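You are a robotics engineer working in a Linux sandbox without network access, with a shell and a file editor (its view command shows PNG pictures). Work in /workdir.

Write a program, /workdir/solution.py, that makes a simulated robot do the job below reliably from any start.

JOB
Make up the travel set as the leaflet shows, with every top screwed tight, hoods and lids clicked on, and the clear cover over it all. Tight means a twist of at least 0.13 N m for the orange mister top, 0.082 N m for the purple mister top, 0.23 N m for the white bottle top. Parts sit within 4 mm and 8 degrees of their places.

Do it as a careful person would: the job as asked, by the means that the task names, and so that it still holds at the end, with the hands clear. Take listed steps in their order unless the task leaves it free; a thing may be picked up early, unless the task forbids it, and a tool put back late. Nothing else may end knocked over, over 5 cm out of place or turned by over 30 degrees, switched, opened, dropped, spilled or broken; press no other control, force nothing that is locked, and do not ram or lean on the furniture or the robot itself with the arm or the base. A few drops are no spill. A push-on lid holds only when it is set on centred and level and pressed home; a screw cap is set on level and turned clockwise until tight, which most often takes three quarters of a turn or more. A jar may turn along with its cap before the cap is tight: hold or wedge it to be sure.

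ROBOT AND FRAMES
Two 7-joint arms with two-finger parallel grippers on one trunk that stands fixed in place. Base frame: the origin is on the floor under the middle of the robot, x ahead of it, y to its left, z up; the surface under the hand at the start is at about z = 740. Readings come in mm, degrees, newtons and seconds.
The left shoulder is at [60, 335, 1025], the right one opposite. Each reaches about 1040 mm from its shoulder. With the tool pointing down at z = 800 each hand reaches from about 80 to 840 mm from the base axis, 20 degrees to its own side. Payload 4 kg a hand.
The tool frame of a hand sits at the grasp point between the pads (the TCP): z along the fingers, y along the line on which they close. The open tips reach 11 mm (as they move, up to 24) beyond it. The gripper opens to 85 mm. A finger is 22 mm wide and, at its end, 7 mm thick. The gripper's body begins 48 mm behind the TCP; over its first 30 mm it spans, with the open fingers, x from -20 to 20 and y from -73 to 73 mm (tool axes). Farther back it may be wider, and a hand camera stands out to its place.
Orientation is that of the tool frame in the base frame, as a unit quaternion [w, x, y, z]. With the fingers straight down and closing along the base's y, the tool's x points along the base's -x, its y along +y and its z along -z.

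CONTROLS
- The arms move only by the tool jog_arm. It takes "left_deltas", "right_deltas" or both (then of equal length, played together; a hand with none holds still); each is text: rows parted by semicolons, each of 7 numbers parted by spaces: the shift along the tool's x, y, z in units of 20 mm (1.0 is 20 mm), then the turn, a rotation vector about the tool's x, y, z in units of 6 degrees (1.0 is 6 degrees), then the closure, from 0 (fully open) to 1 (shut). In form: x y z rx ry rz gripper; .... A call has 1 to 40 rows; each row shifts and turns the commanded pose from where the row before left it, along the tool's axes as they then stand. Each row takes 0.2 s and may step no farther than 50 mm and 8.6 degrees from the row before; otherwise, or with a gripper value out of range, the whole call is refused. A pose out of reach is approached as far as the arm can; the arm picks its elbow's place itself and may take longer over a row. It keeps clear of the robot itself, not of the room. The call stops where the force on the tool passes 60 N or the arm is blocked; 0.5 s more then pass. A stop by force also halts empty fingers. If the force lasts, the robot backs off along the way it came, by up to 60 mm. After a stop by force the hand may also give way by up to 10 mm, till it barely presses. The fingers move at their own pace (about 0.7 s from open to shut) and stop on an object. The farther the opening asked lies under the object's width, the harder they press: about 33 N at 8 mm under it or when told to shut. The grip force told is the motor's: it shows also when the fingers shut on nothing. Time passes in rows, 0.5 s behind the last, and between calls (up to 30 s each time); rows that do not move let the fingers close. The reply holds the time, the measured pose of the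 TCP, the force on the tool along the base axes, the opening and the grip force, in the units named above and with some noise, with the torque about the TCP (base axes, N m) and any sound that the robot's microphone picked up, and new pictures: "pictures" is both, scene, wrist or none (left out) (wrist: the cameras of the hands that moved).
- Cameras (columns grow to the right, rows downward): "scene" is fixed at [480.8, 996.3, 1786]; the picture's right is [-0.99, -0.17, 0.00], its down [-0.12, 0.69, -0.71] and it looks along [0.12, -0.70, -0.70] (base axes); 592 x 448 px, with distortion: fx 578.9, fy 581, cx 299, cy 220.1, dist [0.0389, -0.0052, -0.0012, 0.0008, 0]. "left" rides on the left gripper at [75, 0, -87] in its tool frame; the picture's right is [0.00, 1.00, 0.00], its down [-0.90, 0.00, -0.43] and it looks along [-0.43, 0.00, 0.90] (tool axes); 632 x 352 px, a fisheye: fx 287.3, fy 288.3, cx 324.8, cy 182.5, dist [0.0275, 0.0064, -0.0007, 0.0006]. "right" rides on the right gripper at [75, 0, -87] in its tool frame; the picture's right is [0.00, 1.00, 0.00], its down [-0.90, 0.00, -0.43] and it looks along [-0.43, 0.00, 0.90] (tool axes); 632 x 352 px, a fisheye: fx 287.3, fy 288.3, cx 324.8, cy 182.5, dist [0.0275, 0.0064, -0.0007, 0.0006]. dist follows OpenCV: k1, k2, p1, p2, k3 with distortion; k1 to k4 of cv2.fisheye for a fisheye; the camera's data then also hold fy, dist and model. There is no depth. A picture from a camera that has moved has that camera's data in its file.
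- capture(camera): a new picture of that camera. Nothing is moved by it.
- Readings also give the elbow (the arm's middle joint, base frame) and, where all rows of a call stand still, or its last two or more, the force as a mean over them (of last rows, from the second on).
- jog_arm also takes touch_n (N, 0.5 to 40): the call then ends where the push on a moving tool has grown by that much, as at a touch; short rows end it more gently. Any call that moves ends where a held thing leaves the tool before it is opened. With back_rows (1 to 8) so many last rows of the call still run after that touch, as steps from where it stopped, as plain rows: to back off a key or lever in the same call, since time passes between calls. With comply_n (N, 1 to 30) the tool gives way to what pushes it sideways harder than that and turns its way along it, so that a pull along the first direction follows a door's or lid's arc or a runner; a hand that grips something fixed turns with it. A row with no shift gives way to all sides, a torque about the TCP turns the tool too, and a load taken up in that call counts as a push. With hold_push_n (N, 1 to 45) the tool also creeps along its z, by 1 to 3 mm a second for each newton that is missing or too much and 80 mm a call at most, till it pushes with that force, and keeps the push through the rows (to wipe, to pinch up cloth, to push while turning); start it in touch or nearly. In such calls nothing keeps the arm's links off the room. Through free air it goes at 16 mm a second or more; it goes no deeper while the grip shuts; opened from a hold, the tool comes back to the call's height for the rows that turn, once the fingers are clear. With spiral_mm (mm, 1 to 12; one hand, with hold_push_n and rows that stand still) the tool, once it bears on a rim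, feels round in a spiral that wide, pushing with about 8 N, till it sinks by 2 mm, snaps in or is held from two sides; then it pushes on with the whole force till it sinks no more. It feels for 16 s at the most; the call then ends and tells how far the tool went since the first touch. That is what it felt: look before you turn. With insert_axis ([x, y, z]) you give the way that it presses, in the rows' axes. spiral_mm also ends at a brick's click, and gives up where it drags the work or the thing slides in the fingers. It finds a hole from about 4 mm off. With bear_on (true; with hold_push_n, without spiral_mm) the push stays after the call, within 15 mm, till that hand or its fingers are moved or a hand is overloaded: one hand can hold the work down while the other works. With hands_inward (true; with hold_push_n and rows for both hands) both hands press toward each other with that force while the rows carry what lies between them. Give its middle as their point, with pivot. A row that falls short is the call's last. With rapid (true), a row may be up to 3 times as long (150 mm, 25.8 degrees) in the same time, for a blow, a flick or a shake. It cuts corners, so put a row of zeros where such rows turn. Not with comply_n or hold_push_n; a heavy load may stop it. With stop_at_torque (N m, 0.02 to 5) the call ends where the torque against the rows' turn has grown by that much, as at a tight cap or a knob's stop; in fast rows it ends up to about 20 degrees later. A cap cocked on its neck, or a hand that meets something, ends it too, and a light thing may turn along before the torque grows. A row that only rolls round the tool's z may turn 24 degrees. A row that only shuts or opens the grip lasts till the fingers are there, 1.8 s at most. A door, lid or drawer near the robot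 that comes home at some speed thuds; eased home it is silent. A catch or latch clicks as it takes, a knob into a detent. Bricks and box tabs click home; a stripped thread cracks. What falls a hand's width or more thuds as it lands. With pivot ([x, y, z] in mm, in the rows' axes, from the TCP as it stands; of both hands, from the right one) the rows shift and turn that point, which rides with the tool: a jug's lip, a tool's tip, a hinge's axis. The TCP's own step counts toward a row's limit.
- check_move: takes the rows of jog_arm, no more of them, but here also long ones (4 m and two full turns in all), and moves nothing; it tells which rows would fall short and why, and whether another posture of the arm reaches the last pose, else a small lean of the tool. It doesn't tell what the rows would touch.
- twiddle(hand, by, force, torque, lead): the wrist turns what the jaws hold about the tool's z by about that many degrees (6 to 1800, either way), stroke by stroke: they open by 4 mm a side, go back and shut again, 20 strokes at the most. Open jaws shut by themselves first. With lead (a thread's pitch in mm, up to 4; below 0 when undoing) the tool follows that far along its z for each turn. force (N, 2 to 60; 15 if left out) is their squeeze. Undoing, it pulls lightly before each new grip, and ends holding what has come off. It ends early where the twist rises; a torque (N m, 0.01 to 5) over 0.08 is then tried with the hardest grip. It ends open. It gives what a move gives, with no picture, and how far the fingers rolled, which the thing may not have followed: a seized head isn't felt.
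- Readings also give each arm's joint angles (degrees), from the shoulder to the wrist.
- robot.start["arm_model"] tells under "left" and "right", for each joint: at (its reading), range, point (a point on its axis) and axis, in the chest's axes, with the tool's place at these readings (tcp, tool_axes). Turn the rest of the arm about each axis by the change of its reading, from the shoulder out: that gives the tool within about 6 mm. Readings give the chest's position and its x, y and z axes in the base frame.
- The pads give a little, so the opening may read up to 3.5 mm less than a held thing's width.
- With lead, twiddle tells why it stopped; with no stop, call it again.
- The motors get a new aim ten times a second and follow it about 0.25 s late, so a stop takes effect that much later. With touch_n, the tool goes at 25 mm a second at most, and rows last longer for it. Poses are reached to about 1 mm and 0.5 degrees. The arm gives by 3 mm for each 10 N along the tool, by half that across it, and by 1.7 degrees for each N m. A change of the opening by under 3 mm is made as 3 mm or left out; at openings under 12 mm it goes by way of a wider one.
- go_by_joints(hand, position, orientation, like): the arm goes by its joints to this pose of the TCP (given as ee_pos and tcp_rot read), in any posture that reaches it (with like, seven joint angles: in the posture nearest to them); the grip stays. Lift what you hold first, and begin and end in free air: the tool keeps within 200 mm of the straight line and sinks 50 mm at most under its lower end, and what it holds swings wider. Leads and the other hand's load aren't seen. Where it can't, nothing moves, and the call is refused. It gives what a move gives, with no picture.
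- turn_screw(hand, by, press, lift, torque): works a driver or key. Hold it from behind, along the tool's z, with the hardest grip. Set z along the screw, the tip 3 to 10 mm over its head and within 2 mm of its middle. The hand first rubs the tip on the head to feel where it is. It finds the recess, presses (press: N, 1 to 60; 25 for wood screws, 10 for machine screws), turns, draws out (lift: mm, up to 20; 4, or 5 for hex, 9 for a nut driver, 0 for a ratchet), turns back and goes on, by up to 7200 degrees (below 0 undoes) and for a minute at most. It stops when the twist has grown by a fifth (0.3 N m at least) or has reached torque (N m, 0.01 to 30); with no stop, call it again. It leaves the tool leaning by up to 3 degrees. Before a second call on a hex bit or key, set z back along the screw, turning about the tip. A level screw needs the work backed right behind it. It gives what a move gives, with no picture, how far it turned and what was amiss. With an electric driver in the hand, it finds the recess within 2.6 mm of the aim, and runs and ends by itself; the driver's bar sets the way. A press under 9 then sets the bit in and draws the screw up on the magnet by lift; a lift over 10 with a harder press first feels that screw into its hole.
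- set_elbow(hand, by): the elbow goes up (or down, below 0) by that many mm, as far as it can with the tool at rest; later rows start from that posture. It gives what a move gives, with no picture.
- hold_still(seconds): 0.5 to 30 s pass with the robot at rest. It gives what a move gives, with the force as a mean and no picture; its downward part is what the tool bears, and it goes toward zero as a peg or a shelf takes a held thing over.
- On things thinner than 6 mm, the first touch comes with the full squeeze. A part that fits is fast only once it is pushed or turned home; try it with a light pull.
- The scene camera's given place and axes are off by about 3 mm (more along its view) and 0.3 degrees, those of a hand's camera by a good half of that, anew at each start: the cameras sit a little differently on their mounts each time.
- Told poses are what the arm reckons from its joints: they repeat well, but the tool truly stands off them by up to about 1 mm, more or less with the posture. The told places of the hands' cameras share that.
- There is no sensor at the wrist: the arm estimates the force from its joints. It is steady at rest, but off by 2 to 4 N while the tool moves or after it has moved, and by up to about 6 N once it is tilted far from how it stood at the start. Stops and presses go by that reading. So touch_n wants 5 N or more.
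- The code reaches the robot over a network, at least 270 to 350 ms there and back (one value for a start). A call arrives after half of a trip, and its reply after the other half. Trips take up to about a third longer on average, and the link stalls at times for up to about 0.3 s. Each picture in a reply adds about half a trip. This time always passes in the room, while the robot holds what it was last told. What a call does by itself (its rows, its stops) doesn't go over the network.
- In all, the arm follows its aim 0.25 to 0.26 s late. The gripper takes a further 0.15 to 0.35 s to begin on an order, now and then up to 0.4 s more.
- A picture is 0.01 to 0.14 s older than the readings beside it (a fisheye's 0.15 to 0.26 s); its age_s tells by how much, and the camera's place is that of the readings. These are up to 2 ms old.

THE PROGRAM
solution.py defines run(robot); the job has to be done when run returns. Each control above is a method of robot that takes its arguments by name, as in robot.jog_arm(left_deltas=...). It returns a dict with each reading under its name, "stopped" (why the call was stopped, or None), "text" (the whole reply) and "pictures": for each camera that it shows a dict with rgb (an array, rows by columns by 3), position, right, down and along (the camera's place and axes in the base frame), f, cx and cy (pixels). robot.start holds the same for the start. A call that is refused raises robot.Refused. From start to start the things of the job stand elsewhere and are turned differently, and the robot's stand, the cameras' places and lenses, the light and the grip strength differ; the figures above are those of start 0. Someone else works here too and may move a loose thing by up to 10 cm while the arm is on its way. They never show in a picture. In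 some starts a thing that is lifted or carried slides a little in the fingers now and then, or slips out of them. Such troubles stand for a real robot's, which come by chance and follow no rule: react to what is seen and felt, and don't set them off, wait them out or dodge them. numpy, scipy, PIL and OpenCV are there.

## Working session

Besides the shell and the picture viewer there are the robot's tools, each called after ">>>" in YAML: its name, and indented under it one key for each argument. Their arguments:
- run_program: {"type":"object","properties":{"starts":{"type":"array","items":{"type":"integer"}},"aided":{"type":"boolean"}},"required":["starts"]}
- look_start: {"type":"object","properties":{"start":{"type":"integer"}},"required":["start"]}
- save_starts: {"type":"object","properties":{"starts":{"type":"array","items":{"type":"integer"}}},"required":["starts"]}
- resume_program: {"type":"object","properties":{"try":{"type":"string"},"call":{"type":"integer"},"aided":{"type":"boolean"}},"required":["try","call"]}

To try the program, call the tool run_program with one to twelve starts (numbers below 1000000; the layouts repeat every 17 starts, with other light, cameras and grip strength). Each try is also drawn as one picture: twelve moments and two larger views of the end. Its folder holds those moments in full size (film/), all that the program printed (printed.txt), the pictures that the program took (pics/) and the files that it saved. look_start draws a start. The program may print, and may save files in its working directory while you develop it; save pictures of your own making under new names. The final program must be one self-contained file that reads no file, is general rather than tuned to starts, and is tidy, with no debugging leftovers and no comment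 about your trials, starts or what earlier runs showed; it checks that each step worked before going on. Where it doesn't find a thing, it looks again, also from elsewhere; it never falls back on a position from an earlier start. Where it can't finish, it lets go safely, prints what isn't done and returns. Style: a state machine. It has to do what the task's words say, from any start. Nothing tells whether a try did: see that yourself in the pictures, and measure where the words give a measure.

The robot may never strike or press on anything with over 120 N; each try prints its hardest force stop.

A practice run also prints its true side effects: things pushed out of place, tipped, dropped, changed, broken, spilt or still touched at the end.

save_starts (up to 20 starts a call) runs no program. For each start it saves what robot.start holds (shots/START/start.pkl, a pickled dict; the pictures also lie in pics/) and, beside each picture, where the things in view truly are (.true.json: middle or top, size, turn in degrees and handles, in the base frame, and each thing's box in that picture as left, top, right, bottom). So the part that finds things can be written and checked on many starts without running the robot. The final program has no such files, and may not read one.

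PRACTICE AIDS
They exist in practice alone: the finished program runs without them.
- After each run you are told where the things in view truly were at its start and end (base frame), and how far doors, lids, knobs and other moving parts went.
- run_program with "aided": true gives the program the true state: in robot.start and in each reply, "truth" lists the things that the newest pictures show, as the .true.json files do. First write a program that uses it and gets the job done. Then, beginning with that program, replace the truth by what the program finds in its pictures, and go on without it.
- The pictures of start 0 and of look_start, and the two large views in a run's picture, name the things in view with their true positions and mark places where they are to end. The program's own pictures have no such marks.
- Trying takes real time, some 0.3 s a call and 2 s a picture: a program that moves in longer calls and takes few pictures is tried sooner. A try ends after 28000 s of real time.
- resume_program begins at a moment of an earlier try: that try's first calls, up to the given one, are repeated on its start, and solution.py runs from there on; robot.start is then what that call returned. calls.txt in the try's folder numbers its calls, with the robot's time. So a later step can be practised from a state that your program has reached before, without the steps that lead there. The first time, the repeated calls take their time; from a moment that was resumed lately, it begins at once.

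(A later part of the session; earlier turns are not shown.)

```bash
cd /workdir; wc -l dev/src/*.py dev/src_v2/*.py; cat dev/src/a_head.py dev/src/b_things.py
```

```text
   139 dev/src/a_head.py
   225 dev/src/b_things.py
   173 dev/src/c_view.py
   427 dev/src/d_find.py
   240 dev/src/e_arm.py
   290 dev/src/f_plan.py
   378 dev/src/g_job.py
   131 dev/src_v2/a_head.py
   208 dev/src_v2/b_things.py
   170 dev/src_v2/c_view.py
   351 dev/src_v2/d_find.py
   229 dev/src_v2/e_arm.py
   170 dev/src_v2/f_plan.py
   378 dev/src_v2/g_job.py
  3509 total
"""Makes up the travel set: bottles, tops, hoods, pots, lids and tools go into the case, the cover over them.

Lengths are in mm, angles in degrees, forces in N. A hand's attitude is given by its heading (where the
fingers point, seen from above), its lean from the vertical and its roll about the heading.
"""
import copy
import functools
import itertools
import math
from dataclasses import dataclass, replace

import cv2
import numpy as np
from scipy.spatial import cKDTree
from scipy.spatial.transform import Rotation

TABLE, TABLE_EDGE = 740.0, 495.0
UP = np.array([0.0, 0.0, 1.0])
HANDS = ('left', 'right')
TRAVEL_HEIGHT = 950.0


class Trouble(Exception):
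    """A step did not go as it should."""


# ---------------------------------------------------------------------------------------------- geometry

def turn(angle):
    c, s = math.cos(math.radians(angle)), math.sin(math.radians(angle))
    return np.array([[c, -s, 0.0], [s, c, 0.0], [0.0, 0.0, 1.0]])


def attitude(heading, lean, roll=0.0):
    """Tool axes, with the camera on the upper, far side of the fingers."""
    (c, cr), (s, sr) = np.cos(np.radians((lean, roll))), np.sin(np.radians((lean, roll)))
    return turn(heading) @ np.array([[c, 0.0, s], [-s * sr, -cr, c * sr], [s * cr, -sr, -c * cr]])


def swung(axis):
    """The shortest rotation that brings the vertical onto an axis."""
    spin, c, s = turn(azimuth(axis)), axis[2], math.hypot(axis[0], axis[1])
    return spin @ np.array([[c, 0.0, s], [0.0, 1.0, 0.0], [-s, 0.0, c]]) @ spin.T


def pitch_of(axis, heading):
    """How far an axis leans from the vertical toward a heading."""
    return math.degrees(math.atan2(turn(heading)[:, 0] @ axis, axis[2]))


def azimuth(vector):
    return math.degrees(math.atan2(vector[1], vector[0]))


def unit(vectors):
    return vectors / (np.linalg.norm(vectors, axis=-1, keepdims=True) + 1e-9)


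def wrap(angle, period=360.0):
    return (angle + period / 2) % period - period / 2


def point(xy, z):
    return np.array([xy[0], xy[1], z], float)


def apart(a, b):
    return math.hypot(a[0] - b[0], a[1] - b[1])


def circle(radius, height, count=48):
    """Points of a level circle round the z axis, and the tangents at them."""
    a = np.linspace(0, 2 * np.pi, count, endpoint=False)
    c, s = np.cos(a), np.sin(a)
    return np.stack([radius * c, radius * s, np.full(count, float(height))], 1), np.stack([-s, c, 0 * a], 1)


def line(a, b, pitch=3.0):
    """Points along a straight edge, short of its ends, and the tangents at them."""
    a, b = np.array(a, float), np.array(b, float)
    length = np.linalg.norm(b - a)
    t = np.linspace(1.2, length - 1.2, max(2, int(length / pitch)))[:, None] / length
    return a + t * (b - a), np.tile((b - a) / length, (len(t), 1))


def joined(edges):
    return np.vstack([e[0] for e in edges]), np.vstack([e[1] for e in edges])


def rectangle(length, width, height, pitch=3.0):
    corners = [(u * length / 2, v * width / 2, height) for u, v in ((-1, -1), (1, -1), (1, 1), (-1, 1))]
    return joined([line(corners[i - 1], corners[i], pitch) for i in range(4)])


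# ----------------------------------------------------------------------------------------------- gripper

def finger_links(opening):
    """The links of one finger: outline in the tool's (y, z) plane and half width along x."""
    y = opening / 2
    tip = math.sqrt(57.5 ** 2 - (y - 5.7) ** 2) - 33
    swing = math.radians(40) - math.asin((y - 5.7) / 57.5)
    elbow = np.array([30.6 + 31.8 * math.cos(swing - 0.13), -83.5 + 31.8 * math.sin(swing - 0.13)])
    knuckle = np.array([y + 25.5, tip - 51])
    inner = np.array([y + 7.5, tip - 44.5])
    return [
        ([(y, tip), (y + 7.3, tip), (y + 7.3, tip - 38), (y, tip - 38)], 11.0),
        ([(y + 7, tip - 17), (y + 12, tip - 22), (y + 15, tip - 36), (y + 7, tip - 38)], 9.0),
        ([(y + 2, tip - 38), (y + 14, tip - 36), knuckle + (3, 5.5), knuckle + (6, 0), knuckle + (0, -6),
          inner + (-4, -6)], 13.5),
        ([knuckle + (0, 6), knuckle + (6, 2), elbow + (6, 0), elbow + (-6, 0), knuckle + (-6, 0)], 10.0),
        ([inner + (0, 6), inner + (6, 2), (19, -79), (7, -77), inner + (-6, 2)], 19.5),
        ([elbow + (6, 0), (37, -90), (25, -83), elbow + (-4, 5)], 10.0)]


def finger_corners(opening):
    """Corner points, in the tool frame, of each link of both fingers."""
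    return [np.array([(x, side * y, z) for y, z in outline for x in (-half, half)])
            for outline, half in finger_links(opening) for side in (-1, 1)]


def prism(outline, half, pitch=6.0):
    """Points (a, b, c) on a prism: its outline is given in (a, b), and c runs from -half to half."""
    outline = np.array(outline, float)
    rim = np.vstack([np.linspace(a, b, math.ceil(apart(a, b) / pitch), endpoint=False)
                     for a, b in zip(outline, np.roll(outline, -1, 0))])
    return np.vstack([np.column_stack([rim, np.full(len(rim), c)]) for c in np.linspace(-half, half, 2 + int(half / 6))])


@functools.cache
def hand_points(opening):
    """Points, in the tool frame, all over the fingers, the body, the wrist and the camera."""
    palm = ([(-22, -48), (22, -48), (38, -78), (38, -96), (-38, -96), (-38, -78)], 19.0)
    fittings = (([(-55, -78), (-30, -78), (-30, -118), (-55, -118)], 18.0),
                ([(62, -95), (91, -80), (101, -100), (72, -114), (38, -124), (38, -112)], 14.0),
                ([(38, -136), (84, -136), (84, -160), (38, -160)], 46.0))
    parts = [prism(*link)[:, (2, 0, 1)] * (1, side, 1) for link in finger_links(opening) for side in (-1, 1)]
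    parts += [prism(*palm)[:, (2, 0, 1)]] + [prism(*fitting)[:, (0, 2, 1)] for fitting in fittings]
    parts += [circle(38 if z > -190 else 48, z, 24)[0] for z in range(-96, -330, -14)]
    return np.vstack(parts)

# ------------------------------------------------------------------------------------------------ things

# Log red/green and blue/green against the table, the spread of these, and the range of log brightness.
COLOURS = {
    'green': ((-0.50, -0.16), 0.09, -2.2, 0.4), 'yellow': ((0.13, -0.60), 0.09, -2.0, 0.5),
    'pink': ((0.42, 0.32), 0.09, -2.4, 0.3), 'orange': ((0.46, -0.43), 0.09, -1.5, 0.1),
    'purple': ((0.26, 0.71), 0.11, -1.7, 0.1), 'red': ((0.84, -0.03), 0.13, -2.0, -0.2),
    'teal': ((-0.61, 0.14), 0.10, -1.4, 0.4), 'white': ((-0.055, 0.12), 0.045, -1.0, 0.8),
    'clear': ((0.0, 0.02), 0.06, -0.7, 0.8), 'black': ((-0.07, 0.18), 0.13, -3.0, -1.0),
    'wood': ((0.21, -0.22), 0.08, -1.3, 0.1), 'plate': ((-0.18, 0.22), 0.05, -0.7, 0.5),
    'navy': ((-0.29, 0.36), 0.08, -1.6, -0.3)}


@dataclass(frozen=True, eq=False)
class Kind:
    """A round thing, described by pairs of radius and height over its foot.

    Its rings are the edges that tell it from above, its rims are the other ones. It has its colour from the
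    first to the last of the tinted heights, and at the start its foot is at the given z.
    """
    name: str
    colour: str
    tinted: tuple
    profile: tuple
    rings: tuple
    rims: tuple = ()
    hollow: tuple = ((0, 0),)
    foot: float = TABLE

    @property
    def height(self):
        return self.profile[-1][1]

    @property
    def tail(self):
        return -self.profile[0][1]

    @property
    def radius(self):
        return max(r for r, _ in self.profile)

    def radius_at(self, height):
        radii, heights = zip(*self.profile)
        return np.interp(height, heights, radii, 0, 0)

    def holds(self, points):
        """Which points lie inside the material."""
        radii, heights = zip(*self.hollow)
        out, z = np.hypot(points[..., 0], points[..., 1]), points[..., 2]
        return (out < self.radius_at(z) - 0.3) & (out > np.interp(z, heights, radii, -1, -1) + 0.3)

    def slices(self):
        """Radii and heights of circles all along the outside."""
        return np.vstack([np.linspace(a, b, 2 + int((b[1] - a[1]) / 9)) for a, b in zip(self.profile, self.profile[1:])])


def squeeze_bottle(colour):
    return Kind(colour + ' bottle', colour, (2, 80), ((18, 0), (18, 63), (10, 70), (10, 86)), ((7, 86), (17.7, 64)),
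                ((17.3, 0.5),), ((7, 3), (7, 86)))


def mister_top(colour):
    profile = ((1.6, -68), (1.6, -26), (3.5, -20), (3.5, -0.1), (12, 0), (12, 16), (8.5, 16.5), (8.5, 22), (7, 23), (7, 38))
    return Kind(colour + ' mister top', colour, (2, 36), profile, ((6.8, 37), (12.1, 16)), ((12, 0),), foot=818.0)


def hood(colour):
    return Kind(colour + ' hood', colour, (4, 24, 24), ((11, 0), (11, 24)), ((10.8, 24),), ((11, 0),))


MISTER = Kind('mister bottle', 'clear', (2, 88), ((16.5, 0), (16.5, 68), (9.5, 75), (9.5, 90)),
              ((9.2, 90), (16.3, 68), (16.3, 35), (15.5, 1)))
GREEN, YELLOW, PINK = (squeeze_bottle(colour) for colour in ('green', 'yellow', 'pink'))
ORANGE_TOP, PURPLE_TOP = mister_top('orange'), mister_top('purple')
ORANGE_HOOD, PURPLE_HOOD = hood('orange'), hood('purple')
CAP = Kind('white bottle top', 'white', (2, 20), ((13.5, 0), (13.5, 22)), ((13.15, 21.3),),
           ((13.4, 0), (11, 0), (11, 17)), ((11, 0), (11, 17)))
POT = Kind('cream pot', 'white', (2, 28), ((21.3, 0), (21.3, 21), (19.5, 22), (19.5, 30)), ((16.25, 30), (19.5, 30)),
           ((16.25, 4), (21.3, 21), (21, 0.5)), ((16.25, 4), (16.25, 30)))
LID = Kind('pot lid', 'teal', (1, 10), ((22.5, 0), (22.5, 11)), ((22.4, 10.6),),
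           ((22.5, 0), (20, 0), (20, 8)), ((20, 0), (20, 8)))
FUNNEL = Kind('funnel', 'red', (1, 50), ((23, 0), (23, 3), (5.7, 35), (4.8, 54)), ((23.1, 2), (3, 54.5)),
              hollow=((21.5, 0), (4, 35), (3, 54)))
DROPPER = Kind('dropper', 'black', (58, 80), ((3.7, 0), (3.7, 55), (7, 56), (7, 78), (5, 81), (2, 85)), ((7.1, 78),),
               ((3.8, 3), (7, 57)), foot=746.0)
SPATULA = Kind('spatula', 'red', (3, 75), ((3.7, 0), (3.7, 50), (8, 51), (8, 78)), (), ((3.8, 3),), foot=746.0)


@dataclass(frozen=True, eq=False)
class Fixture:
    """A box-like thing. Its blocks and its marks, of the telling colour, are (from u, to u, width, top z)."""
    name: str
    colour: str
    blocks: tuple
    marks: tuple
    foot: float = TABLE
    tail: float = 0.0

    @property
    def height(self):
        return max(top for *_, top in self.blocks) - TABLE


CASE = Fixture('case', 'plate', ((-156, 156, 136, 770),), ((-151, 151, 126, 770),))
RACK = Fixture('rack', 'wood', ((-112, -3, 40, 818), (-112, 112, 48, 768)),
               ((-110, 110, 38, 766), (-112, 112, 48, 744)))
COVER = Fixture('cover', 'navy', ((-155, 155, 134, 853), (-30, 30, 15, 872)),
                ((-30, 30, 15, 870), (-30, 30, 15, 860)))

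PLATE = 770.0
# The case's wells: place along and across it, radius, and height of the floor.
WELLS = ((-120, 31, 16.7, 748), (-60, 31, 16.7, 748), (0, 31, 18.15, 748), (60, 31, 18.15, 748),
         (120, 31, 18.15, 748), (-112, -31, 21.8, 758), (-46, -31, 21.8, 758), (22, -31, 23.3, 758),
         (80, -31, 3.95, 748), (125, -31, 3.95, 748))
RACK_HOLES = {PURPLE_TOP: -85, ORANGE_TOP: -30, SPATULA: 35, DROPPER: 85}
# In the order in which they are searched for, the plainest first.
LOOSE = {GREEN: 1, YELLOW: 1, PINK: 1, FUNNEL: 1, LID: 2, POT: 2, PURPLE_HOOD: 1, ORANGE_HOOD: 1, CAP: 3, MISTER: 2}


def outline(kind, eye, pitch=1.6):
    """The edges of a part for an eye in its own frame: points, tangents, and which of them are in sight."""
    if kind is COVER:
        points, tangents = joined([rectangle(305.5, 128.8, 0, 4), rectangle(59, 15.2, kind.height, 1.5)])
        return points, tangents, np.ones(len(points), bool)
    edges = [circle(r, h, int((50 + 3 * r) / pitch)) for r, h in kind.rings + kind.rims]
    if kind is SPATULA:
        edges.append(rectangle(16, 3, kind.height, 0.6 * pitch))
    real = [True] * sum(len(points) for points, _ in edges)
    facing = azimuth(eye)
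    for (r0, h0), (r1, h1) in zip(kind.profile, kind.profile[1:]):
        cosine = (r0 + (r1 - r0) * (eye[2] - h0) / (h1 - h0)) / (math.hypot(eye[0], eye[1]) + 1e-6)
        for side in (-1, 1) if h1 - h0 > 8 else ():
            out = turn(facing + side * math.degrees(math.acos(np.clip(cosine, -1, 1))))[:, 0]
            edges.append(line(r0 * out + h0 * UP, r1 * out + h1 * UP, pitch))
            real += [abs(cosine) < 0.5] * len(edges[-1][0])
    points, tangents = joined(edges)
    rays = points[:, None] + np.arange(2.5, 100)[:, None] * unit(eye - points)[:, None]
    return points, tangents, np.array(real) & ((kind is MISTER) | ~kind.holds(rays).any(1))


@dataclass(eq=False)
class Thing:
    """A thing at its place. It is doubtful if it has not been seen well enough to be taken."""
    kind: object
    xy: np.ndarray
    foot: float = TABLE
    yaw: float = 0.0
    axis: tuple = (0.0, 0.0, 1.0)
    doubtful: bool = False

    @classmethod
    def about(cls, kind, middle, axis, yaw=0.0):
        foot = middle - (kind.height - kind.tail) / 2 * np.array(axis)
        return cls(kind, foot[:2], foot[2], yaw, tuple(axis))

    @property
    def frame(self):
        return swung(self.axis) @ turn(self.yaw)

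    @property
    def upright(self):
        return self.tilt < 3

    @property
    def tilt(self):
        return math.degrees(math.atan2(math.hypot(*self.axis[:2]), self.axis[2]))

    @property
    def in_order(self):
        """Whether it is known to stand as such things do at the start."""
        return self.upright and abs(self.foot - self.kind.foot) < 2 and not self.doubtful

    @property
    def top(self):
        return self.centre(self.kind.height)

    @property
    def middle(self):
        return self.centre((self.kind.height - self.kind.tail) / 2)

    def centre(self, height=0.0):
        return point(self.xy, self.foot) + height * np.array(self.axis)

    def at(self, u, v=0.0):
        return self.xy + turn(self.yaw)[:2, :2] @ (u, v)

    def hulls(self):
        """Sets of points whose convex hulls cover the thing."""
        if isinstance(self.kind, Fixture):
            hulls = [np.array([(u, v, z) for u in np.linspace(a, b, 20) for v in np.linspace(-w / 2, w / 2, 9)
                               for z in (0, top - TABLE)]) for a, b, w, top in self.kind.blocks]
        else:
            rims = [circle(r, h, 12)[0] for r, h in self.kind.slices]
            hulls = [np.vstack(pair) for pair in zip(rims, rims[1:])]
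        frame = self.frame
        return [self.centre() + hull @ frame.T for hull in hulls]

    def surface(self):
        return np.vstack(self.hulls())

    @property
    def highest(self):
        return self.surface()[:, 2].max()

    def resting(self, level):
        """The same thing, with its lowest point at a level."""
        return replace(self, foot=self.foot + level - self.surface()[:, 2].min())

    def distance(self, points):
        """How far each of some points is from the thing, or from the space under it."""
        if isinstance(self.kind, Fixture):
            local = (points - self.centre()) @ self.frame
            gaps = np.array([np.stack([np.abs(local[..., 0] - (a + b) / 2) - (b - a) / 2, np.abs(local[..., 1]) - w / 2,
                                       local[..., 2] - top + TABLE], -1) for a, b, w, top in self.kind.blocks])
        else:
            gaps = np.array([np.stack([np.hypot(points[..., 0] - x, points[..., 1] - y) - r, points[..., 2] - z], -1)
                             for x, y, z, r in self._columns()])
        return (np.linalg.norm(np.maximum(gaps, 0), axis=-1) + np.minimum(gaps.max(-1), 0)).min(0)

    def _columns(self):
        """Upright cylinders (x, y, top z, radius) that hold a round thing."""
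        slices = dict(self.kind.slices).items() if self.upright else self.kind.slices
        return [(*self.centre(h) + r * math.hypot(*self.axis[:2]) * UP, r) for r, h in slices]
```

```bash
cd /workdir; cat dev/src/c_view.py
```

```text
# ------------------------------------------------------------------------------------------------ seeing

class View:
    """A picture of a hand's camera, with the place that it was taken from."""

    def __init__(self, picture, tcp, tool, opening, offset=(0, 0, 0), white=None):
        self.picture, self.tcp, self.tool, self.opening = picture, tcp, tool, opening
        self.origin = np.asarray(picture['position'], float) + tool @ offset
        self.axes = np.array([picture['right'], picture['down'], picture['along']], float)
        self.focal = np.array([picture['f'], picture.get('fy', picture['f'])], float)
        self.centre = np.array([picture['cx'], picture['cy']], float) - 0.5
        self.lens = np.asarray(picture['dist'], float)
        self.rgb = cv2.GaussianBlur(picture['rgb'].astype(np.float32), (0, 0), 0.7)
        self.log = np.log(self.rgb + 6)
        self.framed = self._frame_mask()
        self.free = self.framed * (1 - self._finger_mask())
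        self.table = self._table_colour(white)

    def project(self, points):
        local = (np.asarray(points) - self.origin) @ self.axes.T
        across = np.hypot(local[..., 0], local[..., 1]) + 1e-9
        angle = np.minimum(np.arctan2(across, local[..., 2]), 1.5)
        scale = angle * (1 + angle ** 2 * np.polyval(self.lens[::-1], angle ** 2)) / across
        return local[..., :2] * scale[..., None] * self.focal + self.centre

    @staticmethod
    def sample(image, pixels):
        grid = np.asarray(pixels, np.float32)
        grid = grid if grid.ndim == 3 else grid.reshape(1, -1, 2)
        values = cv2.remap(image, grid[..., 0], grid[..., 1], cv2.INTER_LINEAR)
        return values.reshape(np.shape(pixels)[:-1] + image.shape[2:])

    def _frame_mask(self):
        rows, columns = np.indices(self.rgb.shape[:2])
        mask = (np.hypot(columns - self.centre[0], rows - self.centre[1]) < 1.08 * self.focal[0]).astype(np.float32)
        mask[:2] = mask[-2:] = mask[:, :2] = mask[:, -2:] = 0
        return mask

    def _finger_mask(self):
        mask = np.zeros(self.rgb.shape[:2], np.uint8)
        for corners in finger_corners(self.opening):
            between = (corners[:, None] + corners[None]).reshape(-1, 3) / 2
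            pixels = self.project(self.tcp + between @ self.tool.T)
            cv2.fillConvexPoly(mask, cv2.convexHull(np.round(pixels).astype(np.int32)), 1)
        return cv2.dilate(mask, np.ones((7, 7), np.uint8)).astype(np.float32)

    def covered_by(self, things, margin=2):
        mask = np.zeros(self.rgb.shape[:2], np.uint8)
        for hull in (hull for thing in things for hull in thing.hulls()):
            cv2.fillConvexPoly(mask, cv2.convexHull(np.round(self.project(hull)).astype(np.int32)), 1)
        return cv2.dilate(mask, np.ones((2 * margin + 1,) * 2, np.uint8)).astype(np.float32)

    def without(self, things, margin=2):
        """The same view, blind where some things stand."""
        view = copy.copy(self)
        view.free = self.free * (1 - self.covered_by(things, margin))
        return view

    def _table_colour(self, white):
        """Log colour of the bare table top, against which all other colours are judged."""
        x, y = np.meshgrid(np.arange(505, 900, 6.0), np.arange(-460, 560, 6.0))
        pixels = self.project(np.stack([x, y, np.full_like(x, TABLE)], -1))
        colours = self.sample(self.log, pixels)[self.sample(self.free, pixels) > 0.99]
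        if len(colours) < 50:
            return np.full(3, 5.0) if white is None else white
        tint = chroma(colours)
        usual = np.median(tint, 0) if white is None else chroma(white)
        for _ in range(3):
            distance = np.linalg.norm(tint - usual, axis=1)
            bare = distance <= max(0.06, np.percentile(distance, 5))
            usual = np.median(tint[bare], 0)
        return np.median(colours[bare], 0)

    def likeness(self, colour):
        """For each pixel, from 0 to 1, how well it matches a colour."""
        tint, spread, darkest, brightest = COLOURS[colour]
        relative = self.log - self.table.astype(np.float32)
        error = chroma(relative) - np.float32(tint)
        length = np.linalg.norm(tint)
        if length > 0.3:
            along = np.float32(tint) / length
            error = error - 0.5 * (error @ along)[..., None] * along
        light = relative[..., 1]
        beyond = np.maximum(0, np.maximum(darkest - light, light - brightest))
        match = np.exp(-0.5 * ((error ** 2).sum(-1) / spread ** 2 + (beyond / 0.15) ** 2))
        if colour == 'clear':
            glints = self.detail()[..., 1] ** 2
            match = match * 1.6 * glints / (glints + 0.015 ** 2 + 4 * np.median(glints[self.free > 0]))
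        return match.astype(np.float32)

    def detail(self):
        """The fine structure of the picture without its soft shadows: all that there is to see of clear plastic."""
        grey = self.log.mean(2)
        around = cv2.GaussianBlur(grey * self.free, (0, 0), 2.5) / (cv2.GaussianBlur(self.free, (0, 0), 2.5) + 1e-4)
        return np.dstack([cv2.GaussianBlur((grey - around) * self.free, (0, 0), 0.6)] * 3)

    def grain(self):
        """The crests of the picture's edges: each one's direction at twice its angle, shorter where it is faint."""
        gx, gy = (cv2.Sobel(self.log, -1, a, 1 - a, scale=0.125) for a in (1, 0))
        doubled = np.dstack([(gx * gx - gy * gy).sum(2), 2 * (gx * gy).sum(2)])
        energy, angle = np.linalg.norm(doubled, axis=2), np.arctan2(doubled[..., 1], doubled[..., 0]) / 2
        pixels, across = np.dstack(np.indices(energy.shape)[::-1]), np.dstack([np.cos(angle), np.sin(angle)])
        crest = energy >= np.maximum(self.sample(energy, pixels + across), self.sample(energy, pixels - across))
        return doubled * (crest / (energy + 0.025 ** 2 + 4 * np.median(energy[self.framed > 0])))[..., None]

    def edges(self, points, tangents, reach, mask=None):
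        """Offsets (pixels, along the normals) of the picture's edges from a model's, and how clear they are."""
        pixels = self.project(points)
        along = unit(self.project(points + 0.2 * tangents) - pixels)
        normals = along[:, ::-1] * (1, -1)
        steps = np.arange(-reach - 1, reach + 1.01, 0.5)
        probe = pixels[:, None] + steps[None, :, None] * normals[:, None]
        profile = sum(self.sample(self.rgb, probe + k * along[:, None]) for k in (-1, 0, 1)) / 3
        slope = np.linalg.norm(profile[:, 2:] - profile[:, :-2], axis=2)
        steps = steps[1:-1]
        inner = slope[:, 1:-1]
        peaks = inner * ((inner >= slope[:, :-2]) & (inner >= slope[:, 2:]))
        best = np.argmax(peaks * np.exp(-0.5 * (steps[1:-1] / reach) ** 2), axis=1)
        row = np.arange(len(points))
        before, peak, after = (slope[row, best + k] for k in (0, 1, 2))
        offsets = steps[best + 1] + 0.25 * np.clip((before - after) / (before - 2 * peak + after - 1e-6), -1, 1)
        contrast = peaks[row, best] / (0.04 * profile.mean((1, 2)) + 2.5)
        seen = self.sample(self.free if mask is None else mask, pixels) > 0.99
        return pixels, normals, offsets, seen * contrast ** 2 / (1 + contrast ** 2), seen


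def chroma(log_colour):
    return log_colour[..., ::2] - log_colour[..., 1:2]


def fit_edges(views, model, guess, freedom, reaches=(4, 3, 2, 1.5), unmasked=False):
    """Adjusts a model's parameters till its edges lie on those of the pictures.

    model(parameters, view) gives points, their tangents and which of them the view can see. freedom is how far
    each parameter may be expected to lie from the guess. Returns the parameters and the share of the visible
    model that an edge was found for.
    """
    guess, freedom = np.array(guess, float), np.array(freedom, float)
    values, support = guess.copy(), 0.0
    for reach in reaches:
        slopes, offsets, weights, visible = [], [], [], 0
        for view in views:
            points, tangents, shown = model(values, view)
            pixels, normals, offset, weight, seen = view.edges(points, tangents, reach, view.framed if unmasked else None)
            moved = [view.project(model(values + step, view)[0]) for step in 0.05 * np.eye(len(values))]
            slopes.append(np.stack([((m - pixels) * normals).sum(1) / 0.05 for m in moved], 1))
            offsets.append(offset)
            weights.append(weight * shown)
            visible += (seen * shown).sum()
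        slopes, offsets, weights = np.vstack(slopes), np.concatenate(offsets), np.concatenate(weights)
        change = np.zeros(len(values))
        for tolerance in np.geomspace(reach, 0.5, 6):
            trust = weights / (1 + ((offsets - slopes @ change) / tolerance) ** 2) ** 2
            change = np.linalg.solve(slopes.T @ (slopes * trust[:, None]) + np.diag(freedom ** -2),
                                     slopes.T @ (trust * offsets) + (guess - values) / freedom ** 2)
        values = values + change
        support = (weights * (np.abs(offsets - slopes @ change) < 1.0)).sum() / (visible + 4)
    return values, support


def camera_offset(views):
    """How far, in the tool's axes, a camera sits from its told place; judged by the open finger tips."""
    points, tangents = joined([line(a, b, 0.8) for s in (-1, 1) for a, b in (
        ((10.65, s * 42.6, 7.6), (10.65, s * 49.3, 7.6)), ((7, s * 42.6, 10.75), (-7, s * 42.6, 10.75)),
        ((10.65, s * 49.3, 6), (10.65, s * 49.3, -4)), ((-10.9, s * 42.6, 4), (-10.9, s * 42.6, -15)))])

    def model(offset, view):
        return view.tcp + (points - offset) @ view.tool.T, tangents @ view.tool.T, 1.0

    offset, support = fit_edges(views, model, (0, 0, 0), (2, 2, 3), (8, 5, 3, 2), unmasked=True)
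    return offset if support > 0.3 else np.zeros(3)
```

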